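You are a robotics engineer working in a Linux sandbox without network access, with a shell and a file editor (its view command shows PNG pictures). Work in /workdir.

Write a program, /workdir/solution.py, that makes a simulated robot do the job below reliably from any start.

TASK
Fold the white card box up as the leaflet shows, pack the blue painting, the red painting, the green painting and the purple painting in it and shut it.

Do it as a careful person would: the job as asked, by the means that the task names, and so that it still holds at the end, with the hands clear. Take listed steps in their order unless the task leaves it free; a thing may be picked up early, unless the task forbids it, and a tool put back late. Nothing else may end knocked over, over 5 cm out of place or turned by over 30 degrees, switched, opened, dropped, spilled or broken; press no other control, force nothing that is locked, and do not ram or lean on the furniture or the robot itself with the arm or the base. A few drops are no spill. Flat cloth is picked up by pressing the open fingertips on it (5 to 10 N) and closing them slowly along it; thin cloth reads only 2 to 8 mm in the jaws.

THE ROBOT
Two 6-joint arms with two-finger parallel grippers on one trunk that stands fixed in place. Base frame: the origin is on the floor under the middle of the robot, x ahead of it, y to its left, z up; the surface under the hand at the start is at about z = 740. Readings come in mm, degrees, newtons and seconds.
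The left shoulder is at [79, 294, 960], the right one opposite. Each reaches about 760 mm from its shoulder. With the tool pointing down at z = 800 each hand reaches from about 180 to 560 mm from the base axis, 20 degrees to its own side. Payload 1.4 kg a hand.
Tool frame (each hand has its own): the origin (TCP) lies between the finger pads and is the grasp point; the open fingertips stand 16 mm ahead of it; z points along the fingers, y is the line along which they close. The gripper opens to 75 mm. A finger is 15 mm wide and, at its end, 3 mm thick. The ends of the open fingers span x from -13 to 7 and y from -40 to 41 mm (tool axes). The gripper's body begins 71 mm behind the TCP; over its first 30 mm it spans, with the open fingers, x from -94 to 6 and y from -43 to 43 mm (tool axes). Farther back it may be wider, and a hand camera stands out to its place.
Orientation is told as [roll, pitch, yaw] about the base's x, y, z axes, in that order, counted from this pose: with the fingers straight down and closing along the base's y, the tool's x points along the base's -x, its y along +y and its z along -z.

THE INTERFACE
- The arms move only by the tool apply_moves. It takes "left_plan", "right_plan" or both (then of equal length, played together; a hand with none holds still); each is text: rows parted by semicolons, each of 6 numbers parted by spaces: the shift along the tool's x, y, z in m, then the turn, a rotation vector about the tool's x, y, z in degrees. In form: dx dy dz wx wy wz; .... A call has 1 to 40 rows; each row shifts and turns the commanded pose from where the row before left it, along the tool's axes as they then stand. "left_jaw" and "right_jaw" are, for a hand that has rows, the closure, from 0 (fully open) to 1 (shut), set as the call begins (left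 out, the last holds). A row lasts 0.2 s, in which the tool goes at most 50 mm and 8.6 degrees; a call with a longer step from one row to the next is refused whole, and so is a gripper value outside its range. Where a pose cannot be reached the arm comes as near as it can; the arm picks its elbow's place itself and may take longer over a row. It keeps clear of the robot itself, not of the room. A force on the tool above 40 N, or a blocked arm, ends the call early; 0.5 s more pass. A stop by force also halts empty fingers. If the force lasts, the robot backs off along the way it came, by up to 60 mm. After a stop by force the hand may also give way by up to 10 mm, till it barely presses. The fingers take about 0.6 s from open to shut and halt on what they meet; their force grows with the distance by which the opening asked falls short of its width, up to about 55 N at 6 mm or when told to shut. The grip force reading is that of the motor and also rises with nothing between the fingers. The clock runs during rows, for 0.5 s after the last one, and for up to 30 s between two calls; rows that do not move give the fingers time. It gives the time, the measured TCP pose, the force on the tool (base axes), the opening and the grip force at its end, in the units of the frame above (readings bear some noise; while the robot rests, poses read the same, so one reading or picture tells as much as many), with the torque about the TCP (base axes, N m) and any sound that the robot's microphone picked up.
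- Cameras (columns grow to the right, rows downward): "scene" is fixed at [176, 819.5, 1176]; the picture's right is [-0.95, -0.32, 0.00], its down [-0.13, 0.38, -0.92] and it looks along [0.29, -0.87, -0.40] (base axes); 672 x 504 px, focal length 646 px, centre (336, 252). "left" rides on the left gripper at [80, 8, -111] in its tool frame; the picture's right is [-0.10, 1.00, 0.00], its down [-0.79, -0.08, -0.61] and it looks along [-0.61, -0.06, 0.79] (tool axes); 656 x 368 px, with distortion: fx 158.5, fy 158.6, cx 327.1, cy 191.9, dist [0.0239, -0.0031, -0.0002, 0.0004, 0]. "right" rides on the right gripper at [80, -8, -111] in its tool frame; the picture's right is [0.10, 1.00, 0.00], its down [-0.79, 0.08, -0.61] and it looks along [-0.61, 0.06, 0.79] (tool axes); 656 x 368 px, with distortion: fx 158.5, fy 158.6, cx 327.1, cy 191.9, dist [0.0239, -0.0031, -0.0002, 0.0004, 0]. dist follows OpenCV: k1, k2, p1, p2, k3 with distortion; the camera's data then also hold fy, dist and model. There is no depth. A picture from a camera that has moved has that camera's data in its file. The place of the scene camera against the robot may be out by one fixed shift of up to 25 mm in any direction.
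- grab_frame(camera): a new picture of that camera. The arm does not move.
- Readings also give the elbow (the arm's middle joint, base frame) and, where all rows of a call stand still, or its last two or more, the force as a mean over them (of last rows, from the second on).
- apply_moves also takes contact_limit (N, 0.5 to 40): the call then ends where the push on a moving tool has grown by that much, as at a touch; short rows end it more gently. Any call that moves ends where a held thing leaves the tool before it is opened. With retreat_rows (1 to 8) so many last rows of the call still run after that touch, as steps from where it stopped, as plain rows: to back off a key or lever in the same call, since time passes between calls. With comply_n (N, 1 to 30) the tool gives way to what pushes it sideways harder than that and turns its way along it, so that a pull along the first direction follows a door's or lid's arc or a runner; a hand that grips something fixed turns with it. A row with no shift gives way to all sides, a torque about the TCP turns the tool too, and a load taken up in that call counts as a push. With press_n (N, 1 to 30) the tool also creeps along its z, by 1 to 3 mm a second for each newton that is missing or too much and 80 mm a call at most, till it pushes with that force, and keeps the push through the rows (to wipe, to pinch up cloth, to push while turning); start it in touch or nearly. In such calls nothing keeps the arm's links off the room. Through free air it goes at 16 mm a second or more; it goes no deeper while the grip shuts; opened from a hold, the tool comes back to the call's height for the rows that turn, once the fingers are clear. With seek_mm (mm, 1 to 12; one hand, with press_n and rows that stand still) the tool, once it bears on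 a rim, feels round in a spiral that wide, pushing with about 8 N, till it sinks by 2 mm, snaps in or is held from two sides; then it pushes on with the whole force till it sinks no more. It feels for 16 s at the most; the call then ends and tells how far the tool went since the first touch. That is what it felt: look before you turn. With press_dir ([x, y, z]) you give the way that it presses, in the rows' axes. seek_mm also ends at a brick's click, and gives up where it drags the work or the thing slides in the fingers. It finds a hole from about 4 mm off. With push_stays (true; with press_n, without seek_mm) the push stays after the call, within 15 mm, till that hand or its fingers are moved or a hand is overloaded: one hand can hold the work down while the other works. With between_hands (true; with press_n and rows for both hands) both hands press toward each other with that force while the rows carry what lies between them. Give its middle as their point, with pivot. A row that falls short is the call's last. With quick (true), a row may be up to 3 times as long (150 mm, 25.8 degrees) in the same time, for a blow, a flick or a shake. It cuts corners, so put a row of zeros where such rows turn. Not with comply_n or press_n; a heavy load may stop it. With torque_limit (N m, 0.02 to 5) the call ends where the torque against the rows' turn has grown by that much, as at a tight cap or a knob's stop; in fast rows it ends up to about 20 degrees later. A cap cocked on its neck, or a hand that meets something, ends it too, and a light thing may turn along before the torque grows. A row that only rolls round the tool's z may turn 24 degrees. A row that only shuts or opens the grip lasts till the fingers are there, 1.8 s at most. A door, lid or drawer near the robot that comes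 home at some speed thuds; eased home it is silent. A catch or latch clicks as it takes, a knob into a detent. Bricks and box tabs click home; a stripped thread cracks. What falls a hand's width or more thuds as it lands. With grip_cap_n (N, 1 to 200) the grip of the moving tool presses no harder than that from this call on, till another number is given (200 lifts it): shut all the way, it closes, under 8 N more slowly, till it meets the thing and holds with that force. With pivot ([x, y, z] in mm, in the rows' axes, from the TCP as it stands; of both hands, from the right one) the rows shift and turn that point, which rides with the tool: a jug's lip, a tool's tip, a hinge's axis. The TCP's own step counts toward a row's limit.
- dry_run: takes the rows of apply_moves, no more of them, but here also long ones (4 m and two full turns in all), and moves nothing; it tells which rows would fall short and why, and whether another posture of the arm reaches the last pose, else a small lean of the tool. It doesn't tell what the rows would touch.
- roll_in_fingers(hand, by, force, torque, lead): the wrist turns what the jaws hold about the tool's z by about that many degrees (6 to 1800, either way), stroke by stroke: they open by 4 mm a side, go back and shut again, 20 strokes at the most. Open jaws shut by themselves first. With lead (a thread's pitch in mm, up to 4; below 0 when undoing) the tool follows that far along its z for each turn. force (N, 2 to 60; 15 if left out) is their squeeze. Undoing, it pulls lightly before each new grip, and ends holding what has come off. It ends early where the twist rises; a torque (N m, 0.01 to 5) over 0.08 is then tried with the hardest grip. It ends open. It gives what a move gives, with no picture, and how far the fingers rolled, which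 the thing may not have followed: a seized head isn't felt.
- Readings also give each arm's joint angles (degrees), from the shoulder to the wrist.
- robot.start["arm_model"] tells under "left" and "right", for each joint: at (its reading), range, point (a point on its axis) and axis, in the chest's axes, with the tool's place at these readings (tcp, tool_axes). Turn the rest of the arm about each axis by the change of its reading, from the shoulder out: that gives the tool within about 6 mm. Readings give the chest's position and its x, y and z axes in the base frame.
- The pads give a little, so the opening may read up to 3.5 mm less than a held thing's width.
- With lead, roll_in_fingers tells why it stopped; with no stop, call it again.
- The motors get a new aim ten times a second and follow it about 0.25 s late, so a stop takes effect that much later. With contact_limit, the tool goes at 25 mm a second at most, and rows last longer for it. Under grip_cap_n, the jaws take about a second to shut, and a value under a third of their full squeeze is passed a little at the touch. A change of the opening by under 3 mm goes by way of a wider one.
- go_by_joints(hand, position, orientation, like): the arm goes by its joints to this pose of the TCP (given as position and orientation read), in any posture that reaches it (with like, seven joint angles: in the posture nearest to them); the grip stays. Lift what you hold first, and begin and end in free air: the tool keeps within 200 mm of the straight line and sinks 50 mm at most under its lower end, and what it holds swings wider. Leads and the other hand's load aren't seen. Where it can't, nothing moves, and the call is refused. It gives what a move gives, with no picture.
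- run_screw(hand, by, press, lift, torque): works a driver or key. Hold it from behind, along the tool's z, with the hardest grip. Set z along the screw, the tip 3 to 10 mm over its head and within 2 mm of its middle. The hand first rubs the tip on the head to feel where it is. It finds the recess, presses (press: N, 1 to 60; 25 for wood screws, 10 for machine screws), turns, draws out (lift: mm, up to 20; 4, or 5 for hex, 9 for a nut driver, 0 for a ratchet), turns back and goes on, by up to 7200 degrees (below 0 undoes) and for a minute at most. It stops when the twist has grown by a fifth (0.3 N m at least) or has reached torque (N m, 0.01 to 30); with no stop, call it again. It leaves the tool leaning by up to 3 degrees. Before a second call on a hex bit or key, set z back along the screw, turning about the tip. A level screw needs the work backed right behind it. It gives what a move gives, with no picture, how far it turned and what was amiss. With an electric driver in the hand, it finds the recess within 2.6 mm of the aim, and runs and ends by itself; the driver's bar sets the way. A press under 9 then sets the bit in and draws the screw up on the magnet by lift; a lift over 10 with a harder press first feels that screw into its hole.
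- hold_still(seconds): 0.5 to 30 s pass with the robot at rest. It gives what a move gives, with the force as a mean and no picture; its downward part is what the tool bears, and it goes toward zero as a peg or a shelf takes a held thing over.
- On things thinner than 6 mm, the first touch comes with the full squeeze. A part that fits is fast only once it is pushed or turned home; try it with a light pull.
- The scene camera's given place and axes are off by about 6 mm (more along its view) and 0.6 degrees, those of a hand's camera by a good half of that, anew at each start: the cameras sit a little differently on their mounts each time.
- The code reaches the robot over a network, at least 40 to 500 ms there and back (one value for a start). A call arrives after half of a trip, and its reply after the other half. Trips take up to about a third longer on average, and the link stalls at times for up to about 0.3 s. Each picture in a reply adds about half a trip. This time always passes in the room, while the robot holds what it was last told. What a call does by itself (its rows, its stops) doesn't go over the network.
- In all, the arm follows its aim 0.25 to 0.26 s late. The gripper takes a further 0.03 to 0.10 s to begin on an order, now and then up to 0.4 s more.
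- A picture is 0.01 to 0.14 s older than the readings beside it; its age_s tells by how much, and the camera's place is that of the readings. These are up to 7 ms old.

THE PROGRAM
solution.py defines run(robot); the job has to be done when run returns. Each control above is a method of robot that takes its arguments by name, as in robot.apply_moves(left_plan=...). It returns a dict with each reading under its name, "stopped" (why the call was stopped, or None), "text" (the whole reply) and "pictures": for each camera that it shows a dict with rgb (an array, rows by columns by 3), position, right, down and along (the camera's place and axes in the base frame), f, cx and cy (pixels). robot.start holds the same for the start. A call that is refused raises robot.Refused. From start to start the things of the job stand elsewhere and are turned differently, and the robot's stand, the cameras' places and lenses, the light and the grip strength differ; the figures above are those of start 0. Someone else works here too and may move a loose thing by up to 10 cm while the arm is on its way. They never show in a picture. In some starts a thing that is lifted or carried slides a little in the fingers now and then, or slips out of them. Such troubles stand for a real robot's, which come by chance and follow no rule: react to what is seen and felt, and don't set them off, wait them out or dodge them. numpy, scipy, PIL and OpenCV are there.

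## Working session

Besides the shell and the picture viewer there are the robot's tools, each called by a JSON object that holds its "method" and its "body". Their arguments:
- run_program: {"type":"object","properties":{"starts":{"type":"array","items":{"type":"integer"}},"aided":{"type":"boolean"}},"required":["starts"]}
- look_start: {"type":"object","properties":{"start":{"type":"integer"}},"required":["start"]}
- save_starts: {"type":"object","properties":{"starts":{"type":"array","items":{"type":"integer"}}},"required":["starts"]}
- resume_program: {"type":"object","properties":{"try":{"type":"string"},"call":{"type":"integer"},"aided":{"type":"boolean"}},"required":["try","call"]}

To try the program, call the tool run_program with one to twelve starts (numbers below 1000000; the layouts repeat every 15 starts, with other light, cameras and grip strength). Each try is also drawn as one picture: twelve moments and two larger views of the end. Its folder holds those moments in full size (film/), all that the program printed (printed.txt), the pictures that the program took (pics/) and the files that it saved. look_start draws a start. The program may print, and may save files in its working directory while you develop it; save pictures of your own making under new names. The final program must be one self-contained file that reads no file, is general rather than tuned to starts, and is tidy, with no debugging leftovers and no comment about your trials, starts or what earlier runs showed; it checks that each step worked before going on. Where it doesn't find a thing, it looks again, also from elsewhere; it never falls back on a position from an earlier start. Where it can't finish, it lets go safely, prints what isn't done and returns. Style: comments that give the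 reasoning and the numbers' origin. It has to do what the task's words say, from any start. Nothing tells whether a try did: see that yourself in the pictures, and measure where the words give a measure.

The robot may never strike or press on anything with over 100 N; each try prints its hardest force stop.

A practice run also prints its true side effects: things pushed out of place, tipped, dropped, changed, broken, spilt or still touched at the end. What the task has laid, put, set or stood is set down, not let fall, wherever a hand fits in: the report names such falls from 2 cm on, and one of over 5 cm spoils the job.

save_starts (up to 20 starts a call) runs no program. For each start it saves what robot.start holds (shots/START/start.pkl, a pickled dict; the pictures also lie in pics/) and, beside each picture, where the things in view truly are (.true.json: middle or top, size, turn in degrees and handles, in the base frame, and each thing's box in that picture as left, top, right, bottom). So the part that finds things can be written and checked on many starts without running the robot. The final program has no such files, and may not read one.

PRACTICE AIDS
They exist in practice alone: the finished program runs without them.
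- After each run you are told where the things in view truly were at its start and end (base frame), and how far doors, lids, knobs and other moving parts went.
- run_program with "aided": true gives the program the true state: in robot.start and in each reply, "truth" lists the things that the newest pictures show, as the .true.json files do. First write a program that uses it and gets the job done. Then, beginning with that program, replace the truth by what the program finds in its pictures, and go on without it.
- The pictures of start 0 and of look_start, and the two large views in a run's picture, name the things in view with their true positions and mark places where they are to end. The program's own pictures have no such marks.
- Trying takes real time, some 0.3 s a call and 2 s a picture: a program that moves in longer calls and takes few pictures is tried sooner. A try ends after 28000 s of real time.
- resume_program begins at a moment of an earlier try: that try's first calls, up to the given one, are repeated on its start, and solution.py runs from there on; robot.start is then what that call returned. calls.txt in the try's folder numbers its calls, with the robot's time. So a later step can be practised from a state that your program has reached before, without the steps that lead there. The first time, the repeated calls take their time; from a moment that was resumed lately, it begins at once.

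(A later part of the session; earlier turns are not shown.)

```bash
cd /workdir/dev; cat p_fold.py
```

```text
# ---------------------------------------------------------------- folding

def unit(deg):
    return np.array([np.cos(np.radians(deg)), 0.0, np.sin(np.radians(deg))])


def on_lid(wall, lid, r):
    """A point on the outside of the lid, r beyond its crease (r < 0: on the back wall), in the frame of the back wall's crease."""
    slope = wall + lid * (r > 0)
    return CARD / 2 * (Z + unit(slope - 90)) + 43.3 * unit(wall) + r * unit(slope)


def behind(wall):
    """Where shut fingertips touch the back wall's outside, just under its top."""
    return CARD / 2 * Z + 39 * unit(wall) + np.interp(wall, [40, 80], [6, 4]) * unit(wall - 90)


class Station:
    """A hand at work across a crease. Its frame has x outward over the flat panel, y along the crease and z up."""

    def __init__(self, arm, frame, gap, flip, pitch=0.0):
        self.arm, self.frame, self.gap, self.flip, self.pitch = arm, frame, gap, flip, pitch

    def pose(self, p, lean=0.0, finger=1.0):
        """The outer (1) or inner (-1) fingertip at p, the fingers pointing inward by `lean` degrees."""
        R = rot(Y, lean) @ rot(Z, 90 + 180 * self.flip) @ rot(Y, -self.pitch) @ DOWN
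        corner = 6.0 * np.clip(self.pitch / 5, -1, 1)
        return self.frame @ tf(R, p - R @ [corner, (1 if self.flip else -1) * finger * self.gap / 2, 0])

    def tip(self, finger=1.0):
        corner = 6.0 * np.clip(self.pitch / 5, -1, 1)
        return ap(inv(self.frame) @ self.arm.pose, [corner, (1 if self.flip else -1) * finger * self.gap / 2, 0])

    def at(self, p, lean=0.0, push=(0, 0, 0), finger=1.0):
        T = self.pose(np.asarray(p, float), lean, finger)
        force = self.frame[:3, :3] @ push
        return T, np.r_[force, np.cross(ap(self.frame, p) - T[:3, 3], force)]


def station(arm, frame, gap, places, pitch=0.0):
    """The way round, and the least change of pitch, at which the arm reaches all these (place, lean)."""
    def merit(s):
        room = min(arm.room(s.pose(np.array(p, float), *rest)) for p, *rest in places)
        return min(room, 10) - 0.1 * abs(s.pitch - pitch) + 0.01 * min(room, 40)
    return max((Station(arm, frame, gap, flip, p) for flip in (False, True) for p in range(-10, 36, 5)), key=merit)


SIDES, WINGS, EARS, HEELS = ((name + 'R', name + 'L') for name in ('side', 'wing', 'ear', 'heel'))
COVER = ('lid', 'flap', *WINGS)
LOOKOUTS = [{hand: tool([x, -y * SIGN[hand], TABLE + 150], turn * SIGN[hand], pitch) for hand in HANDS}
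            for x, y, turn, pitch in ((350, 270, 0, 0), (540, 250, 0, 15), (430, 110, 20, 5), (480, 370, -15, 10), (300, 200, 0, -15))]
OVERVIEWS = [(-10, 90, 35), (60, 110, 80), (-70, 130, 10)]


def gone(A, B, reach):
    """How far a thing of this reach has gone from one pose to the other, at its worst end."""
    return np.linalg.norm(A[:2, 3] - B[:2, 3]) + reach * np.radians(abs(wrap(yaw_of(A) - yaw_of(B))))


class Bench:
    """What is known of the box and the paintings, and the looks that keep it true."""

    def __init__(self, robot):
        self.rig = Rig(robot)
        self.B, self.angles, self.unsure, self.hidden = None, dict.fromkeys(CREASES, 0.0), [], ()
        self.paintings, self.packed, self.held, self.cracked, self.tries = {}, [], None, set(), collections.Counter()
        self.clicked = False

    def calibrate(self):
        for lookout in (None, *LOOKOUTS):
            if lookout:
                self.rig.travel(lookout)
            view, C, support = max(((view, *find_blank(view)) for view in map(self.rig.look, HANDS)), key=lambda sighting: sighting[2])
            if support:
                self.B = survey(self.rig, level_pose(view.pose, C))
                return
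        raise Trouble('the flat box is not to be seen')

    def travel(self, goals, jaws=None):
        self.rig.travel(goals, jaws, self.standing())

    def expect(self, **angles):
        """Notes where the work in hand should leave these creases; the next look tells where it has."""
        self.angles.update(angles)
        self.unsure.append(tuple(angles))
        self.tries.update(list(angles))
        self.cracked -= set(angles)

    def gapes(self, name):
        """Whether a fingertip fits under the panel's edge."""
        return name in self.cracked or self.angles[name] > 10

    def look(self):
        """Finds the box and its unsure creases, from where the hands are or else from above. Tells whether the hands have stayed."""
        found = False
        for k, overview in enumerate((None, *OVERVIEWS)):
            if overview:
                self.look_down(*overview)
            fit = track([self.rig.look(hand) for hand in HANDS], self.B, self.angles, self.unsure, self.hidden)
            if fit.found > 50 and fit.share > 0.6 - 0.04 * k and fit.doubt < 2.5:
                known = {name: fit.angles[name] for name in CREASES if fit.shows(name, self.angles[name])}
                self.B, self.angles, found = fit.B, {**self.angles, **known}, True
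                self.unsure = [group for group in self.unsure if not set(group) <= set(known)]
                if not self.unsure:
                    break
        self.unsure = []
        if not found:
            raise Trouble('the box is not to be seen')
        return k == 0

    def look_down(self, ahead, aside, turn):
        if self.held:
            self.let_go()
        F = placed(self.B, self.angles)
        rims = {name: ap(T, rim) for name, T, rim in zip(NAMES, F, RIMS)}
        middle = np.mean([rims[name].mean(0) for name in ['floor'] + [group[0] for group in self.unsure]], 0)
        height = max(TABLE + 115, max(rim[:, 2].max() for rim in rims.values()) + 30)
        goals = {}
        for hand in HANDS:
            G = tool([middle[0] + ahead, middle[1] - aside * SIGN[hand], height], turn * SIGN[hand], 5)
            goals[hand] = self.rig.reachable(hand, G, goals.get(other(hand)))
        self.travel(goals, dict.fromkeys(HANDS, 75))

    def approach(self, goals, jaws):
        """Flies to poses that were planned for the box, and makes sure from there that it is still where it was."""
        planned = self.B
        self.travel(goals, jaws)
        stayed = self.look()
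        if gone(planned, self.B, 150) > 4.5:
            raise Moved
        if not stayed:
            self.travel(goals, jaws)

    def under(self, P):
        """The height of what a painting at P lies on: the bench, the tray's floor or a packed painting."""
        if (np.abs(ap(inv(self.B), P[:3, 3])[:2]) > [90, 68]).any():
            return TABLE
        return max([TABLE + CARD] + [self.paintings[name][2, 3] + PAINTING[2] for name in self.packed if gone(P, self.paintings[name], 0) < 35])

    def notice(self, colours):
        """Notes those of these paintings that the hands' cameras see well."""
        views = [self.rig.look(hand) for hand in HANDS]
        for colour in colours:
            quality, P, view = max(((*find_painting(view, colour), view) for view in views), key=lambda sighting: sighting[0])
            if quality > 0.2 and self.under(P) > TABLE:
                quality, P = find_painting(view, colour, self.under(P), P[:2, 3], (60, 60))
            if quality > 0.5:
                self.paintings[colour] = P

    def seek(self, colour):
        """Looks for a painting from where the hands are and then from each lookout, noting any other one that is missing."""
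        for lookout in (None, *LOOKOUTS):
            if colour in self.paintings:
                break
            if lookout:
                self.travel(lookout, dict.fromkeys(HANDS, 75))
            self.notice(set(HUES) - set(self.paintings))
        if colour not in self.paintings:
            raise Trouble('the %s painting is not to be seen' % colour)
        return self.paintings[colour]

    def crease(self, name, along=0.0):
        parent, point, axis = PANELS[name][:3]
        flat = tf(np.array([np.cross(Z, axis), -axis, Z]).T, np.array([*point, 0]) + np.abs(axis) * along)
        return self.B @ frames(self.angles)[parent] @ flat

    def spots(self, frame, across, along):
        """A grid of places in a crease's frame, in the floor's coordinates."""
        return [ap(inv(self.B) @ frame, [u, v, 0])[:2] for u in across for v in along]

    def nearer(self, frame):
        """The hand on whose side the frame's x points."""
        return 'left' if frame[1, 0] > 0 else 'right'

    def standing(self, coming=(), names=NAMES):
        """For each of these panels that stands up, now or at one of the `coming` sets of angles: the move into its frame, and its bounds there."""
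        out = {}
        for change in ({}, *coming):
            for name, F in frames({**self.angles, **change}).items():
                outline = np.array(PANELS[name][3])
                if name in names and ap(F, np.c_[outline, 0 * outline[:, 0]])[:, 2].max() > 15:
                    out[name, F.tobytes()] = (inv(self.B @ F), np.r_[outline.min(0), CARD / 2], np.r_[outline.max(0), CARD / 2])
        return list(out.values())

    def let_go(self):
        holder, T, push = self.held
        self.held = None
        self.rig.move({holder: [(T, 0.1 * push), shifted(T, 8 * Z), shifted(T, 20 * Z)]}, mm=5)
        self.rig.move({holder: shifted(T, 70 * Z)}, mm=15)

    def back_off(self):
        """Takes the load off the hands, opens what they may grip and draws them out along their fingers."""
        self.held = None
        poses = {hand: self.rig[hand].pose for hand in HANDS}
        self.rig.move(poses, {hand: min(75, self.rig[hand].width + 14) for hand in HANDS}, rest=1, grip_cap_n=200)
        poses = {hand: self.rig.reachable(hand, shifted(T, 12 * Z), room=0) for hand, T in poses.items()}
        self.rig.move(poses, mm=6)
        self.rig.move({hand: self.rig.reachable(hand, T @ tf(None, -Z * np.clip(TABLE + 120 - T[2, 3], 0, 70))) for hand, T in poses.items()})


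class Folder(Bench):
    """The ways in which the two hands work the card."""

    def stance(self, hand, poses, busy, force, coming):
        """Of these poses for a pressing hand, the one with most room to the other arm on its way, the joints' ends and the walls."""
        arm, worker, push, panels = self.rig[hand], self.rig[other(hand)], -force * np.r_[Z, 0, 0, 0], self.standing(coming)
        busy = [(worker.joints(T)[0], effort) for T, effort in map(waypoint, busy)]
        busy = np.vstack([balls(worker.hand, q + share * worker.effort(q, effort) / STIFFNESS) for q, effort in busy for share in {0, effort.any()}])
        radii = BALLS[:, 4:] + np.resize(BALLS[:, 4], len(busy))

        def merit(T):
            q, room = arm.joints(T)
            if room < 3:
                return room - 100
            told, (raised, spare) = q + arm.effort(q, push) / STIFFNESS, arm.joints(shifted(T, 70 * Z))
            gaps = [(cdist(balls(hand, j), busy) - radii).min() for j in (q, told, raised)]
            room = min(room, spare, inverse(hand, forward(hand, told)[0])[1])
            least = min(*gaps, 3 * room, trunk_room(hand, told), trunk_room(hand, raised), 45, 25 + 100 * (arm.hardest(T) / force - 1))
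            return min(least, 3 * hand_room(T, 0, panels) - 6) + 10 * -T[2, 2]
        T = max(poses, key=merit)
        return shifted(T, Z * (6 * abs(T[2, 0]) + 3 * abs(T[2, 1])))

    def bear_down(self, hand, T, force):
        force = min(force, self.rig[hand].hardest(T))
        push = -force * np.r_[Z, 0, 0, 0]
        self.rig.move({hand: [shifted(T, 20 * Z), shifted(T, 3 * Z)]}, mm=9)
        self.rig.move({hand: [(T, push * 2 / force), (T, push)]}, mm=3)
        self.held = (hand, T, push)

    def begin(self, hand, gap, path, spots, force=20.0, coming=()):
        """Brings a hand to the start of its path, and presses the other one's shut fingers on one of the spots."""
        holder = other(hand)
        tilts = [np.eye(3)] + [rot(rot(Z, a + yaw_of(self.B)) @ X, lean) for a in range(0, 360, 45) for lean in (15, 28)]
        heading = np.degrees(np.arctan2(*(self.B[:3, 3] - arm_base(holder))[1::-1]))
        T = self.stance(holder, (tf(tilt @ rot(Z, heading + turn) @ DOWN, ap(self.B, [*spot, CARD])) for spot in spots for turn in range(-90, 91, 30) for tilt in tilts), path, force, coming)
        self.approach({hand: path[0], holder: shifted(T, 60 * Z)}, {hand: gap, holder: 0})
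        self.bear_down(holder, T, force)

    def work(self, hand, path, jaws=None, **options):
        """Moves one hand while the other leans against half of its sideways push."""
        path = path if isinstance(path, list) else [path]
        holder, T, push = self.held
        return self.rig.move({hand: path, holder: [(T, push - np.r_[0.5 * w[1][:2], 0, 0, 0, 0]) for w in path]}, None if jaws is None else {hand: jaws}, **options)

    def sweep(self, s, place, need, start, end):
        """Pushes a panel round its crease, aiming a short stride ahead of the fingertip and as hard as it takes.

        For the angle a, place(a) gives the tip's place and the hand's lean, and need(a) the expected force. Returns the angle reached.
        """
        a, extra, tries = start, np.zeros(3), 0
        while a < end - 5 and tries < 4:
            aim = min(end, a + np.interp(a, [10, 70], [13, 20]))
            p, lean = place(aim)
            T, push = s.at(p, lean, need((a + aim) / 2) + extra)
            self.work(s.arm.hand, (T, s.arm.bearable(s.arm.joints(T)[0], push, stuck=True)), mm=5, deg=4, rest=1)
            tip = s.tip()
            passed = [b for b in np.arange(start, aim + 40) if (tip - place(b)[0]) @ need(b) >= 0]
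            reached = max(passed, default=start)
            extra = (0.5 if reached > a + 8 else 0.9) * extra + [0.14, 0, 0.3] * (p - tip) + (reached <= a + 2) * unit(a + 90)
            a, tries = (reached, 0) if reached > a + 2 else (a, tries + 1)
        return a

    def crack(self, name, opposite, edge, width, along=0.0, top=33.0, squeeze=8.0):
        """Holds one panel flat and lifts the edge of the opposite one, so that the card between turns up."""
        frame, reach, lean = self.crease(opposite, along), edge + width, 8
        hand = self.nearer(frame)

        def arc(a, squeeze, out=0.0):
            return s.at((reach + out) * unit(a) - width * X, lean, min(a / 15, 1) * 250 / reach * unit(a + 90) - squeeze * unit(a))
        s = station(self.rig[hand], frame, 45, [((edge + 10, 0, 0), lean), (reach * unit(top) - width * X, lean)])
        self.begin(hand, s.gap, [s.pose([edge + 9, 0, 50], lean), arc(0, squeeze), arc(top, squeeze)], self.spots(frame, [-width - 0.4 * edge], [0]), 16)
        self.rig.move({hand: [s.at([edge + 9, 0, 20], lean), s.at([edge + 9, 0, 5], lean)]}, mm=9)
        self.rig.move({hand: s.at([edge + 9, 0, 0], lean, -2.5 * Z)}, mm=3)
        self.work(hand, s.at([edge, 0, 0], lean, -4 * Z - 4 * X), mm=3, rest=1)
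        self.work(hand, s.at([edge, 0, 0], lean, -4 * Z - squeeze * X), mm=3)
        reached = 0.0
        for a, pace in ((0.06, 3), (0.3, 7), (0.52, 8), (0.75, 8), (1, 8)):
            self.work(hand, arc(a * top, squeeze), mm=pace)
< truncated lines 281-287 >
..., squeeze), arc(0.35 * top, 0, 3), arc(0.35 * top, 0, 16)], mm=10)
        self.let_go()
        if reached < 25:
            raise Trouble('the card slipped off the fingertip')
        self.angles[name] = 6.0
        self.cracked.add(name)

    def fold(self, name, edge, strength, end, spots, along=0.0, firm=0.0, upright=5.0):
        """Scoops up a cracked panel, lets it spring back, and presses it over to `end` degrees, the last part harder by `firm` newtons."""
        frame, first = self.crease(name, along), self.angles[name]
        hand = self.nearer(frame)

        def ramp(a):
            """The panel's edge rides up the finger's pad. The tip stays low, so that it cannot slip over the edge."""
            pad = np.clip(a + 3, 58, 90 - upright)
            return CARD / 2 * (Z - unit(a + 90)) + edge * unit(a) - np.interp(a, [5, 22, 55], [3, 4.5, edge - 15]) * unit(max(pad, a)), 90 - pad

        def wedge(a):
            return np.interp(a, [35, 60], [1.8, 1.1]) * strength * unit(np.interp(a, [15, 35, 84], [152, 166, 176]))

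        def place(a):
            return CARD / 2 * (Z - unit(a + 90)) + np.interp(a, [100, 130], [edge - 11, edge - 9]) * unit(a), 22

        def need(a):
            return (strength + np.interp(a, [end - 18, end], [0, firm])) * unit(np.interp(a, [55, 180], [150, 260]))
        s = station(self.rig[hand], frame, 30, [((edge + 9, 0, 0), 32), ramp(84), place(end)])
        above = s.pose([edge + 9, 0, 50], 32) if first < 40 else s.pose(place(first)[0] + [14, 0, 40], 22)
        self.begin(hand, s.gap, [above, s.at(*ramp(84), wedge(84)), s.at(*place(90), need(90)), s.at(*place(end), need(end)), s.pose(place(0.45 * end)[0] + [10, 0, 40], 22)], spots)
        self.expect(**{name: first})
        if first < 40:
            self.rig.move({hand: [s.at([edge + 9, 0, 20], 32), s.at([edge + 9, 0, 5], 32)]}, mm=9)
            self.rig.move({hand: s.at([edge + 9, 0, 0.5], 32, -3 * Z)}, mm=3)
            self.work(hand, s.at([edge - 3, 0, 0.5], 32, -(strength + 2) * X - 3 * Z), mm=3.5, rest=1)
            reached = self.sweep(s, ramp, wedge, 8, 86)
            if reached < 45:
                raise Trouble('the fingertip did not get under the card')
            first = 0.6 * reached - 6
            self.work(hand, [s.at(*ramp(reached - 20), 0.3 * wedge(reached)), s.at(*ramp(first))], mm=6)
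        self.work(hand, s.at(place(first)[0] + 14 * X, 22), mm=8)
        reached = self.sweep(s, place, need, max(first, 60), end)
        if reached > 160:
            self.work(hand, s.at(*place(end), need(end)), rest=1)
        self.angles[name] = 0.6 * reached - 7
        back = [s.at(*place(a), 0.5 * need(a) * max(0, 1 - k / 3)) for k, a in enumerate(np.arange(reached - 18, 0.45 * reached, -18))]
        p = place(0.45 * reached)[0]
        self.work(hand, back + [s.at(p, 22), s.at(p + 40 * Z + 10 * X, 22)], mm=7)
        self.let_go()

    def tuck(self, name, end=164.0):
        """Grips an ear and turns it about its crease until it nearly meets its side wall."""
        side, (_, y), axis = PANELS[name][:3]
        frame = self.crease(side)
        hand, r = self.nearer(frame), 44 if name in EARS else 41
        way = np.sign(y * frame[:3, 1] @ self.B[:3, 1])
        s = Station(self.rig[hand], frame, 0, way < 0, 15)
        flat, wall = s.pose(np.array([2.0, way * (abs(y) + r), 23]), 4), self.B @ frames({side: 86})[side]

        def turned(e):
            return wall @ about(axis, e, [0, y, CARD / 2]) @ inv(wall) @ flat
        first = self.angles[name]
        spots = self.spots(frame, [-125, -150], -way * np.array([0, 35])) + self.spots(frame, [-125, -150, -170], -way * np.array([-140, 105, 140]))
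        self.begin(hand, 30, [shifted(turned(first), 45 * Z)] + [turned(e) for e in np.linspace(first, end, 9)] + [turned(92) @ tf(None, -50 * Z)], spots, 15)
        self.expect(**{name: 0.6 * end - 13})
        self.rig.move({hand: turned(first)}, mm=9)
        self.rig.move({hand: turned(first)}, {hand: 0}, rest=3, grip_cap_n=25)
        self.rig.move({hand: [turned(e) for e in np.linspace(first, end, 12)[1:]]}, mm=8, deg=7.5, rest=2)
        self.rig.move({hand: [turned(e) for e in np.linspace(end, 92, 6)[1:]]}, mm=8, deg=7.5)
        self.drop_wall(hand, turned(92))
        self.let_go()

    def take_wall(self, s, moves=(), spots=None):
        """Grips the wall at a station, with the other hand holding one of the spots if any are given; returns the hand's pose."""
        hand, G = s.arm.hand, s.pose(np.array([2 + s.gap / 2, 0, 18]), 4)
        if spots:
            self.begin(hand, s.gap, [shifted(G, 50 * Z)] + [M @ G for M in moves], spots)
        else:
            self.approach({hand: shifted(G, 50 * Z), other(hand): PARK[other(hand)]}, {hand: s.gap})
        self.rig.move({hand: G}, mm=8)
        self.rig.move({hand: G}, {hand: 0}, rest=4, grip_cap_n=20)
        return G

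    def handle(self, moves, hands=HANDS, sides=SIDES, along=0.0):
        """The station at a side wall from which an arm best follows these moves of the box, clear of a raised lid, and its joints' room."""
        def room(s):
            G = s.pose(np.array([2 + s.gap / 2, 0, 18]), 4)
            spare = min(s.arm.room(T) for T in [shifted(G, 50 * Z)] + [M @ G for M in moves] + [shifted(moves[-1] @ G, 50 * Z)])
            return min(spare, hand_room(G, 0, cover) - 8, hand_room(shifted(G, 50 * Z), s.gap, cover) - 8)
        cover = self.standing(names=COVER)
        options = [Station(self.rig[hand], self.crease(side, along), 36, flip, pitch) for hand in hands for side in sides for flip in (False, True) for pitch in (0, 12, 24)]
        s = max(options, key=lambda s: min(room(s), 25) - 0.4 * s.pitch)
        return s, room(s)

    def drop_wall(self, hand, G):
        self.rig.move({hand: G}, {hand: 30}, rest=1, grip_cap_n=200)
        self.rig.move({hand: G @ tf(None, -50 * Z)}, mm=12)

    def drawn_in(self, B):
        """This place of the box, drawn back until the card is clear of the leaflet's stand and the racks at the bench's far side."""
        far = max(ap(T, rim)[:, 0].max() for T, rim in zip(placed(B, self.angles), RIMS))
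        return slid(B, (min(0, 682 - far), 0, 0))

    def carry(self, target):
        """Slides the box toward the target by a side wall; only half of a wide turn if no arm reaches all the way."""
        moves = [np.eye(4)] + [self.drawn_in(blend(self.B, target, k / 6)) @ inv(self.B) for k in range(1, 7)]
        s, room = self.handle(moves, along=-25.0 * (self.angles['back'] > 15))
        if room < 5 and abs(wrap(yaw_of(target) - yaw_of(self.B))) > 30:
            return self.carry(self.drawn_in(blend(self.B, target, 0.5)))
        G, arm = self.take_wall(s), s.arm
        path = [shifted(M @ G, 6 * Z) for M in moves]
        self.rig.move({arm.hand: path}, mm=10, deg=3.5)
        self.B, aim = target, path[-1]
        for _ in range(3):
            if gone(arm.pose, path[-1], 100) < 8:
                break
            aim = slid(aim, np.clip(0.8 * np.r_[(path[-1] - arm.pose)[:2, 3], wrap(yaw_of(path[-1]) - yaw_of(arm.pose))], -8, 8))
            self.rig.move({arm.hand: aim})
        self.B = level_pose(arm.pose, inv(target) @ path[-1])
        self.drop_wall(arm.hand, shifted(aim, -5 * Z))

    def drag(self, target):
        """Slides the flat blank to the target under a fingertip of each hand."""
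        M, spot, poses = target @ inv(self.B), np.array([-12, 0, CARD]), {}
        for frame in map(self.crease, SIDES):
            hand = self.nearer(frame)
            poses[hand] = station(self.rig[hand], frame, 0, [(spot, 12), (spot + 50 * Z, 12)]).pose(spot, 12)
        self.approach({hand: shifted(T, 55 * Z) for hand, T in poses.items()}, dict.fromkeys(HANDS, 0))
        self.rig.move({hand: [shifted(T, 20 * Z), shifted(T, 4 * Z)] for hand, T in poses.items()}, mm=9)
        self.rig.move({hand: (T, -6 * Z) for hand, T in poses.items()}, mm=3)
        ways = {hand: (M @ T - T)[:3, 3] for hand, T in poses.items()}
        self.rig.move({hand: (M @ T, 2 * ways[hand] / (np.linalg.norm(ways[hand]) + 5) - 6 * Z) for hand, T in poses.items()}, mm=7, rest=1)
        self.B = target
        self.rig.move({hand: [M @ T, shifted(M @ T, 60 * Z)] for hand, T in poses.items()}, mm=10)

    def heave(self, name, spots, hand, side, along, top=34.0):
        """Holds a panel flat at one of the spots and turns the tray up about that panel's crease, by a side wall."""
        frame = self.crease(name)
        moves = [frame @ about(Y, a, CARD / 2 * Z) @ inv(frame) for a in (0, top / 2, top)]
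        G = self.take_wall(self.handle(moves, [hand], [side], along)[0], moves, spots)
        lever = np.linalg.norm(ap(inv(frame), G[:3, 3])[[0, 2]])

        def turned(a):
            M = frame @ about(Y, a, CARD / 2 * Z) @ inv(frame)
            return M @ G, (M[:3, 2] * (260 / lever + 0.4) + M[:3, :3] @ frame[:3, 0]) * min(a / 15, 1)
        self.work(hand, [turned(a * top) for a in (0.33, 0.67, 1)], mm=8, deg=3, rest=1)
        self.work(hand, [turned(a * top) for a in (0.67, 0.4)] + [(turned(0.3 * top)[0], np.zeros(3))], mm=8, deg=3)
        self.let_go()
        self.rig.move({hand: G}, mm=6, deg=3)
        self.drop_wall(hand, G)
        self.angles[name] = 0.4 * top - 7
        self.cracked.add(name)

    def front_station(self):
        frame = self.crease('front')
        hand = self.nearer(frame)
        s = station(self.rig[hand], frame, 30, [((100, 0, 0), 15), ((0, 0, 80), 5), ((45, 0, 15), -15)])
        s.frame = shifted(frame, 8 * s.pose(np.zeros(3))[:3, 0] * [1, 1, 0])
        return s, hand

    def hold_for_front(self, s, path):
        self.begin(s.arm.hand, s.gap, path, [(x, y) for x in (-40, 0, 40) for y in (35, 50)])

    def crease_roll(self):
        """Lifts the front upright, grips its end and swings it back down, so that the wall's top creases bend; then presses them flat."""
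        (s, hand), edge = self.front_station(), 91.3
        self.hold_for_front(s, [s.pose([edge + 10, 0, 50], 15), s.pose([0, 0, 80], 8), s.pose([15, 0, 58], 0), s.pose([34, 0, 3], -25, -1), s.pose([-20, 0, 50], 20, -1), s.pose([0, 0, 5], 0)])
        self.expect(front=14, top=44)
        self.rig.move({hand: [s.at([edge + 10, 0, 20], 15), s.at([edge + 10, 0, 2], 15)]}, mm=8)
        for part in ((6,), (18, 30), (42, 54), (66, 78)):
            self.work(hand, [s.at(edge * unit(a) - [2.5, 0, min(10, 4 + a / 2)], np.interp(a, [50, 90], [15, 8]), min(a / 18, 1) * 2.6 * unit(a + 90) - np.interp(a, [30, 70], [3.5, 0]) * unit(a)) for a in part], mm=6, rest=1)
        s.gap = 16

        def bent(front, lean, force):
            return s.at(1.5 * Z + 34 * unit(front) + 1.5 * unit(front + 90), lean, force * unit(0.7 * front - 90), -1)
        self.work(hand, s.at([-8, 0, 60], 4, -3 * X, -1), s.gap, mm=6)
        self.work(hand, s.at([-6, 0, 35], 0, -2 * X, -1), mm=6)
        s.gap = 20
        self.work(hand, [bent(*p) for p in ((72, -6, 1.5), (60, -12, 4), (45, -16, 8), (30, -20, 11), (15, -24, 13), (0, -25, 15))], s.gap, mm=4, rest=1)
        s.gap = 40
        self.work(hand, [bent(10, -5, 5), bent(25, 5, 0), s.at([25, 0, 50], 15, finger=-1), s.at([35, 0, 85], 20, finger=-1)], s.gap, mm=7)

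    def roll_front(self):
        """Sweeps the inner wall over with the inner fingertip, the outer finger following to back the front wall, and pinches the two."""
        s, hand = self.front_station()
        s.gap = 40

        def touch(front, bend, r=26.0):
            return 1.5 * Z + 43.2 * unit(front) + 6.5 * unit(front + min(bend - 8, 90)) + r * unit(front + bend) + np.interp(bend, [60, 120], [4.5, 1.5]) * unit(front + bend - 90)
        first = touch(self.angles['front'], self.angles['inner'] + self.angles['top']) + 18 * X
        path = [s.pose(first + 45 * Z, 20, -1), s.pose(first, 20, -1), s.pose(touch(70, 70), 20, -1), s.pose(touch(90, 170), 0, -1)]
        if self.held:
            self.rig.move({hand: path[0]}, {hand: s.gap})
        else:
            self.hold_for_front(s, path)
        self.rig.move({hand: path[1]}, mm=9)
        bend, self.rig.heard = self.angles['top'] + self.angles['inner'], ''
        self.expect(front=51, inner=bend - 47)
        self.angles['top'] = 47
        for front, least, r, lean, force, way in ((45, 52, 20, 20, 2, 185), (68, 54, 17, 20, 3.6, 200), (88, 56, 18, 22, 5, 212), (90, 69, 24, 24, 6, 226), (90, 85, 28, 22, 7, 243), (90, 103, 29, 16, 8, 255)):
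            self.work(hand, s.at(touch(front, max(bend, least), r), lean, force * unit(way), -1), mm=4, rest=1)
        for force in (13, 17, 21):
            self.work(hand, s.at(touch(90, 112, 30), 12, force * unit(262), -1), mm=4, rest=1)
            if s.tip(-1)[2] < 40:
                break
        self.pinch_front(s, hand, force)

    def pinch_front(self, s, hand, force):
        s.gap = 32
        self.work(hand, [s.at([1.5, 0, z], lean, (5 - force) * Z - 2.5 * X) for z, lean in ((31, 6), (25, 0))], s.gap, mm=4, rest=1)
        if s.tip(-1)[2] > 41.5:
            raise Trouble('the inner wall does not go down')
        s.gap = 15
        self.work(hand, s.at([1.5, 0, 22], 0, -8 * Z - 2 * X), 0, mm=4, rest=3)
        if s.arm.width < 5:
            raise Trouble('the inner wall slipped out of the fingers')
        self.seat_front(s, hand)

    def reseat_front(self):
        s, hand = self.front_station()
        self.hold_for_front(s, [s.pose([5, 0, 80], 0), s.pose([1.5, 0, 5], 0)])
        self.expect(front=self.angles['front'], inner=self.angles['inner'])
        self.rig.heard = ''
        self.work(hand, [s.at([5, 0, z], 0) for z in (55, 35)], mm=7)
        self.seat_front(s, hand)

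    def seat_front(self, s, hand):
        """Squeezes the two walls at their foot, slides the lightly shut fingers down them until the tabs click, and presses these home."""
        s.gap = 29
        self.work(hand, [s.at([1.5, 0, z], 0, -press * Z - X) for z, press in ((20, 7), (5, 5))], s.gap, mm=4, rest=1)
        s.gap = 9.5
        self.work(hand, s.at([1.5, 0, 6], 0, -X), 0, mm=4, rest=3)
        for height, squeeze in ((16, 9), (19, 8), (22, 8), (25, 7), (25, 6)):
            self.work(hand, s.at([1.5, 0, height], 0, 5 * Z), 0, mm=3, rest=2, grip_cap_n=squeeze)
            self.work(hand, s.at([1.5, 0, 3], 0, -18 * Z), 0, mm=3, rest=2, grip_cap_n=18)
            if 'click' in self.rig.heard:
                break
        wall, s.gap = s.tip(0)[0], 22
        self.work(hand, [s.at([wall, 0, z], 0, finger=0) for z in (6, 60)], s.gap, mm=9, grip_cap_n=200)
        s.gap = 4
        self.work(hand, [s.at([wall - 2, 0, z], 0, -press * Z, 0) for z, press in ((56, 0), (48, 1), (46, 26))], s.gap, mm=3, rest=1)
        self.work(hand, [s.at([wall - 2, 0, z], 0, finger=0) for z in (46, 75)], mm=8)
        self.let_go()
        self.clicked = 'click' in self.rig.heard
        if self.clicked:
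            self.unsure = []
            self.angles.update(top=82, inner=98)
            self.expect(front=89.5)
```

```bash
cd /workdir/dev; sed -n 278,292p p_fold.py; cat p_lid.py p_job.py
```

```text
        reached = 0.0
        for a, pace in ((0.06, 3), (0.3, 7), (0.52, 8), (0.75, 8), (1, 8)):
            self.work(hand, arc(a * top, squeeze), mm=pace)
            x, _, z = s.tip() + width * X
            if np.hypot(x, z) < reach - 18:
                self.work(hand, s.at((x - width, 0, z + 15), lean), mm=10)
                break
            reached = np.degrees(np.arctan2(z, x))
        else:
            self.work(hand, [arc(0.7 * top, squeeze), arc(0.4 * top, squeeze), arc(0.35 * top, 0, 3), arc(0.35 * top, 0, 16)], mm=10)
        self.let_go()
        if reached < 25:
            raise Trouble('the card slipped off the fingertip')
        self.angles[name] = 6.0
        self.cracked.add(name)

    def raise_back(self, end=88.0):
        """Lifts the lid, drives the shut fingers along the bench under the back wall's top and pushes it up."""
        frame = self.crease('back')
        hand = self.nearer(frame)
        s = station(self.rig[hand], frame, 0, [((215, 0, 6), 52), (on_lid(10, 40, 100), 52), ((40, 0, 3), 50), (behind(end), 50)])
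        self.begin(hand, 0, [s.pose([215, 0, 56], 52), s.pose(on_lid(10, 40, 100), 52), s.pose(behind(end), 50)], [(0, 0), (0, -10), (0, -20)], coming=[{'back': a, 'lid': 30} for a in np.linspace(40, end, 7)])
        self.expect(back=38, lid=17)
        self.rig.move({hand: s.pose([215, 0, 8], 52)}, mm=8)
        self.work(hand, s.at([180, 0, 7], 52, -1.5 * X), mm=5)
        self.work(hand, [s.at(on_lid(wall, lid, r), 52, force * unit(wall + lid + 90)) for wall, lid, r, force in ((2, 12, 128, 1), (6, 30, 118, 1.2), (9, 50, 100, 1.4), (10, 62, 80, 1.8), (10, 63, 45, 2.5), (10, 60, 25, 2.5))], mm=7)
        self.work(hand, [s.at([58, 0, 12], 50, -X), s.at([56, 0, 2], 50, -X - Z)], mm=6, rest=1)
        self.work(hand, s.at([42, 0, 2], 50, -4 * X - 2 * Z), mm=3, rest=1)
        self.push_back(s, end)

    def push_back(self, s, end):
        hand = s.arm.hand
        self.sweep(s, lambda a: (behind(a), 50), lambda a: np.interp(a, [14, 50], [4, 5.5]) * unit(max(140, a + 90)), 5, end)
        self.work(hand, [s.at(behind(65), 50, 2 * unit(155)), s.at(behind(45), 50), s.at([70, 0, 25], 52), s.at([130, 0, 45], 52), s.at([150, 0, 90], 45)], mm=7)
        self.let_go()

    def shut(self):
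        """One hand props the front wall while the other brings the back wall and the lid over; then the first tucks the flap in."""
        back, front = self.crease('back'), self.crease('front')
        rear = self.nearer(back)
        fore, wall, lid = other(rear), self.angles['back'], self.angles['lid']
        first = on_lid(wall, lid, 52)
        k = station(self.rig[rear], back, 57, [((200, 0, 110), 52, -1), (first, 52, -1), (on_lid(90, 84, 42), 40, -1), (on_lid(90, 90, 42), 30, -1)])
        f = station(self.rig[fore], front, 0, [((30, 0, 80), 45), ((4, 0, 28), 45), ((20, 0, 31), 8)])
        self.approach({rear: k.pose([200, 0, 110], 52, -1), fore: f.pose([30, 0, 80], 45)}, {rear: k.gap - 2, fore: 0})
        self.expect(back=wall, lid=lid)
        self.rig.move({rear: [k.pose(first + 70 * X, 52, -1), k.pose(first + 12 * X, 52, -1)], fore: [f.pose([15, 0, 25], 45), f.pose([6, 0, 22], 45)]}, mm=9)
        for b, a, r, force, lean in ((0.7 * wall + 27, lid + 6, 52, 0.8, 52), (0.35 * wall + 58, lid + 13, 52, 1.6, 50), (90, lid / 2 + 32, 50, 2.6, 46), (90, 58, 47, 3.5, 44), (90, 73, 44, 4.5, 42), (90, 84, 42, 6, 40)):
            push = force * unit(max(180, b + a + 80))
            self.rig.move({rear: k.at(on_lid(b, a, r), lean, push, -1), fore: f.at([3.5, 0, 22], 45, push[0] * X)}, mm=5, rest=1)
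            if k.tip(-1)[2] > on_lid(b, a, r)[2] + 18:
                raise Trouble('the lid does not come down')
        self.rig.move({rear: k.at(on_lid(90, 84, 42), 40, -7 * Z, -1), fore: f.at([10, 0, 22], 45)}, mm=4)
        self.rig.move({fore: [f.at([45, 0, 25], 40), f.at([36, 0, 29], 8)]}, mm=9)
        self.tuck_flap(k, f)
        self.angles.update(back=88, lid=94, flap=85)

    def tuck_flap(self, k, f):
        rear, fore = k.arm.hand, f.arm.hand
        prop = k.tip()
        for x, z, lean, force, lift, press in ((22, 30, 8, 0, 0, 7), (17, 30, 8, 1.5, 0, 6), (13, 38, 8, 2.5, 3, 4), (7, 48, 9, 3, 6, 3), (-2, 50, 12, 3.5, 8, 2.5), (-10, 50, 15, 4, 9, 2.5), (-12, 50, 16, 4.5, 9, 2.5)):
            slid = k.tip()[0] - 1.5
            self.rig.move({fore: f.at([x - slid, 0, z], lean, -force * X), rear: k.at(prop, 40 + lift, -press * Z - 0.6 * force * X)}, mm=4, rest=1)
        for lift, press in ((5, 7), (1, 10), (-2, 12)):
            slid = k.tip()[0] - 1.5
            self.rig.move({fore: f.at([-9 - slid, 0, 50], 17, -4 * X + Z), rear: k.at(prop, 40 + lift, -press * Z - 2.5 * X)}, mm=4, deg=3, rest=1)
        self.rig.move({fore: [f.at([8, 0, 56], 17), f.at([50, 0, 80], 17)], rear: k.at(prop, 38, -12 * Z)}, mm=6)
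        self.rig.move({rear: k.at(prop, 36, -13 * Z)}, mm=4, rest=1)
        self.rig.move({rear: [k.at(prop + 3 * X, 40), k.at([20, 0, 60], 40), k.at([60, 0, 120], 30)]}, mm=8)

    def grasp(self, P, target):
        """The hand and its poses for taking a painting from P and leaving it at the target, leaning no more than the reach asks."""
        def best_way_round(hand, T, pitch, roll):
            ways = [T @ tool([0, 0, 3 + 6 * unit(abs(pitch))[2] + 25 * unit(abs(roll))[2]], flip, pitch, roll) for flip in (0, 180)]
            return [(min(self.rig[hand].room(shifted(G, h * Z)) for h in (0, 50)), G) for G in ways]

        def option(hand, pitch, roll):
            (a, G), (b, end) = (max(best_way_round(hand, T, pitch, roll), key=lambda way: way[0]) for T in (P, target))
            clear = min(hand_room(shifted(T, h * Z), 62, cover) for T in (G, end) for h in (0, 50))
            return min(a, b, 6) + 0.3 * min(clear, 24) - 0.08 * abs(pitch) - 0.5 * abs(roll), hand, G, end
        hand, cover = 'left' if P[1, 3] + target[1, 3] > 0 else 'right', self.standing(names=COVER)
        return max((option(hand, p, r) for p in range(-30, 41, 10) for r in range(-12, 13, 4)), key=lambda o: o[0])[1:]

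    def sight(self, hand, colour, P, within):
        """Looks for a painting near P; it counts as lost unless it is seen."""
        quality, seen = find_painting(self.rig.look(hand), colour, P[2, 3], P[:2, 3], (within, within))
        self.paintings.pop(colour, None)
        if quality < 0.35:
            raise Trouble('the %s painting is not where it was' % colour)
        self.paintings[colour] = seen if abs(wrap(yaw_of(seen) - yaw_of(P))) < 90 else slid(seen, (0, 0, 180))
        return self.paintings[colour]

    def shift_painting(self, colour, target):
        """Takes a painting to the target. Lest it slip, it flies low, and rises only to pass over the tray's wall."""
        P = self.seek(colour)
        hand, G, end = self.grasp(P, target)
        arm, boxed = self.rig[hand], P[2, 3] > TABLE + 1
        self.travel({hand: shifted(G, 55 * Z), other(hand): PARK[other(hand)]}, {hand: 62 if boxed else 72})
        seen = self.sight(hand, colour, P, 150)
        if gone(P, seen, 40) > 20:
            raise Moved
        G = seen @ inv(P) @ G
        self.rig.move({hand: shifted(G, 20 * Z)}, mm=10)
        self.rig.settle(hand, within=1.5)
        self.rig.move({hand: G}, mm=6)
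        del self.paintings[colour]
        (low, high), (beside, above) = ([shifted(T, Z * (height + TABLE - Q[2, 3])) for height in (27, 53)] for T, Q in ((G, P), (end, target)))
        x, x_from = (ap(inv(self.B), Q[:3, 3])[0] for Q in (target, P))
        out = self.B[:3, 0] * (150 * np.sign(x_from) - x)
        way = [high, above] if boxed else [low, beside] if target[2, 3] < TABLE + 1 else [low, shifted(beside, out), shifted(above, out), above]
        try:
            self.rig.move({hand: G}, {hand: 0}, rest=4, grip_cap_n=25)
            for k, T in enumerate(way + [None]):
                if abs(arm.width - 47) > 5:
                    raise Trouble('the %s painting is not in the fingers' % colour)
                self.set_down(hand, end) if T is None else self.rig.fly({hand: T}) if k == 1 else self.rig.move({hand: T})
        except Trouble:
            if abs(arm.width - 47) < 5:
                self.rig.fly({hand: way[0]}, over=high[2, 3])
                self.set_down(hand, G)
            raise
        self.sight(hand, colour, target, 70)

    def set_down(self, hand, G):
        self.rig.move({hand: [shifted(G, 4 * Z), (G, -2 * Z)]}, mm=6)
        self.rig.move({hand: G}, {hand: 60}, rest=1, grip_cap_n=200)
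        self.rig.move({hand: shifted(G, 55 * Z)}, mm=12)


# ---------------------------------------------------------------- the job

STACKS = {'blue': (-33, 3), 'red': (33, 3), 'green': (-33, 19), 'purple': (33, 19)}


class Job(Folder):
    """The steps in the leaflet's order. Each takes the next piece of its work in hand, and returns True when none is left."""

    def there(self, x, y, yaw, mm=14, deg=6):
        """Whether the box is at this place; if not, it is taken there."""
        target = flat_pose(x, y, yaw)
        ease = np.interp(self.tries[x, y, yaw], [1, 4], [1, 2.2])
        if gone(self.B, target, 0) < mm * ease and abs(wrap(yaw_of(self.B) - yaw)) < deg * ease:
            return True
        self.tries[x, y, yaw] += 1
        (self.carry if max(self.angles[name] for name in SIDES) > 60 else self.drag)(target)
        return False

    def short(self, name, good, enough):
        """Whether a crease wants more work. After two goes at it, less will do."""
        return self.angles[name] < (good if self.tries[name] < 2 else enough)

    def find_box(self):
        if self.B is not None:
            return True
        self.calibrate()

    def make_room(self):
        for colour in STACKS:
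            self.seek(colour)
        for colour, P in sorted(self.paintings.items(), key=lambda item: -abs(item[1][1, 3])):
            if np.abs(ap(P, CORNERS)[:, 1]).min() < 300:
                return self.shift_painting(colour, self.free_spot(colour))
        return True

    def free_spot(self, colour):
        """A place at the side of the bench, clear of the blank and with room for the fingers between the other paintings."""
        P = self.paintings[colour]
        others = np.array([Q[:3, 3] for name, Q in self.paintings.items() if name != colour])
        card = np.vstack([ap(T, rim) for T, rim in zip(placed(self.B, self.angles), RIMS)])

        def merit(spot):
            room = min(cdist([spot], others).min() - 105, cdist([spot], card).min() - 75, 0)
            return 10 * room - abs(abs(spot[1]) - 360) - 0.3 * abs(spot[0] - 330) - 0.2 * np.linalg.norm(spot - P[:3, 3])
        return tf(None, max((np.array([x, y * np.sign(P[1, 3]), TABLE]) for x in range(300, 541, 10) for y in (340, 360, 375)), key=merit))

    def raise_pair(self, names, edge, width, along, strength, end, low):
        """The next move in raising two opposite panels: both are cracked before either is folded, if they can be."""
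        for name, opposite in (names, names[::-1]):
            if not self.gapes(name) and self.angles[opposite] < 15:
                return self.crack(name, opposite, edge, width, along)
        name = low[0]
        self.fold(name, edge, strength, end, self.spots(self.crease(name, along), np.array([-36, -48]) - width / 2, [0]), along, 10)

    def raise_sides(self):
        low = [name for name in SIDES if self.short(name, 81, 74)]
        if not low:
            return True
        if any(map(self.gapes, SIDES)) or self.there(400, 0, 90 * np.sign(yaw_of(self.B)), 90, 36):
            self.raise_pair(SIDES, 43.1, 183, 0, 4.0, 151 + 2 * min(self.tries[low[0]], 2), low)

    def turn_ears(self):
        for ear, heel, place in (('earR', 'heelR', (432, 55, -138)), ('earL', 'heelL', (432, -55, -42))):
            for name, end, good, enough in ((ear, 164, 78, 70), (heel, 175, 87, 83)):
                if self.short(name, good, enough):
                    return self.there(*place) and self.tuck(name, end)
        return True

    def lock_front(self):
        if self.angles['front'] > 82 and (self.clicked or self.tries['reseat'] > 2):
            self.angles.update(front=89.5, top=82, inner=98, sideR=89, sideL=89, earR=89.6, earL=89.6)
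            self.hidden = ('front', 'top', 'inner', *SIDES, *EARS)
            return True
        if self.clicked:
            self.clicked, self.angles['top'] = False, 47
            self.expect(front=51, inner=50)
        elif self.angles['front'] > 82:
            if self.there(385, -50, 5, 25, 10):
                self.tries['reseat'] += 1
                self.reseat_front()
        elif not self.gapes('front') and self.angles['top'] < 25:
            if self.there(412, 85, -52):
                self.heave('front', [(30, -86), (45, -86)], 'left', 'sideL', 20)
        elif self.held or self.there(385, -50, 5):
            self.roll_front() if self.angles['top'] > 25 else self.crease_roll()

    def raise_wings(self):
        low = [name for name in WINGS if self.short(name, 86, 80)]
        if not low:
            return True
        if self.there(310, 0, -90, 20):
            self.raise_pair(WINGS, 35.2, 174, 189, 4.4, 174, low)

    def raise_flap(self):
        if not self.short('flap', 38, 30):
            return True
        if not self.there(430, -180, 18, 20, 8):
            return
        if self.gapes('flap'):
            return self.fold('flap', 35.7, 3.6, 100, [(x, 160) for x in (-30, 0, 30)], upright=22)
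        self.heave('flap', [(x, 254) for x in (-30, 0, 30)], 'right', 'sideL', 20, 42)

    def crease_back(self):
        if not self.short('back', 28, 20):
            return True
        if self.there(430, -180, 18, 25, 10):
            self.raise_back()

    def pack(self):
        for colour, (x, z) in STACKS.items():
            if colour not in self.packed:
                if self.there(420, 0, -90, 25, 10):
                    target = self.B @ tf(rot(Z, 90), [x, 2, z])
                    self.shift_painting(colour, target)
                    if gone(self.paintings[colour], target, 35) < 20:
                        self.packed.append(colour)
                return
        return True

    def close(self):
        if self.angles['back'] > 78 and self.angles['back'] + self.angles['lid'] > 174:
            return True
        if self.angles['flap'] > 75:
            self.expect(back=self.angles['back'], lid=self.angles['lid'])
            self.expect(flap=52)
        elif self.there(400, -40, 0, 18):
            self.shut()

    def finish(self, step, goes):
        """Repeats a step until it has nothing left to do, looking at the box after each go."""
        troubled = False
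        for _ in range(goes):
            try:
                if troubled:
                    self.recover()
                    troubled = False
                if (step in (self.find_box, self.pack, self.close) or self.make_room()) and step():
                    return
                if step != self.make_room:
                    self.look()
            except Moved:
                pass
            except Trouble as trouble:
                print('Trying again, as %s.' % trouble)
                troubled = True
        raise Trouble('it did not work in %d goes' % goes)

    def recover(self):
        self.back_off()
        if self.B is not None:
            self.look()
            self.notice(set(HUES) - set(self.packed))


def run(robot):
    job = Job(robot)
    steps = [('find the box', job.find_box, 4), ('move the paintings aside', job.make_room, 14), ('fold the side walls up', job.raise_sides, 18),
             ('turn the ears in', job.turn_ears, 22), ('roll the front wall over', job.lock_front, 20), ('fold the wings up', job.raise_wings, 18),
             ('fold the flap up', job.raise_flap, 12), ('crease the back wall', job.crease_back, 8), ('pack the paintings', job.pack, 18),
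             ('shut the box', job.close, 10)]
    for k, (_, step, goes) in enumerate(steps):
        try:
            job.finish(step, goes)
        except (Trouble, Moved, robot.Refused) as trouble:
            print('Not done: %s (%s).' % ('; '.join(what for what, _, _ in steps[k:]), trouble))
            break
    else:
        print('The box is folded, packed and shut.')
    job.travel(PARK, dict.fromkeys(HANDS, 75))
```

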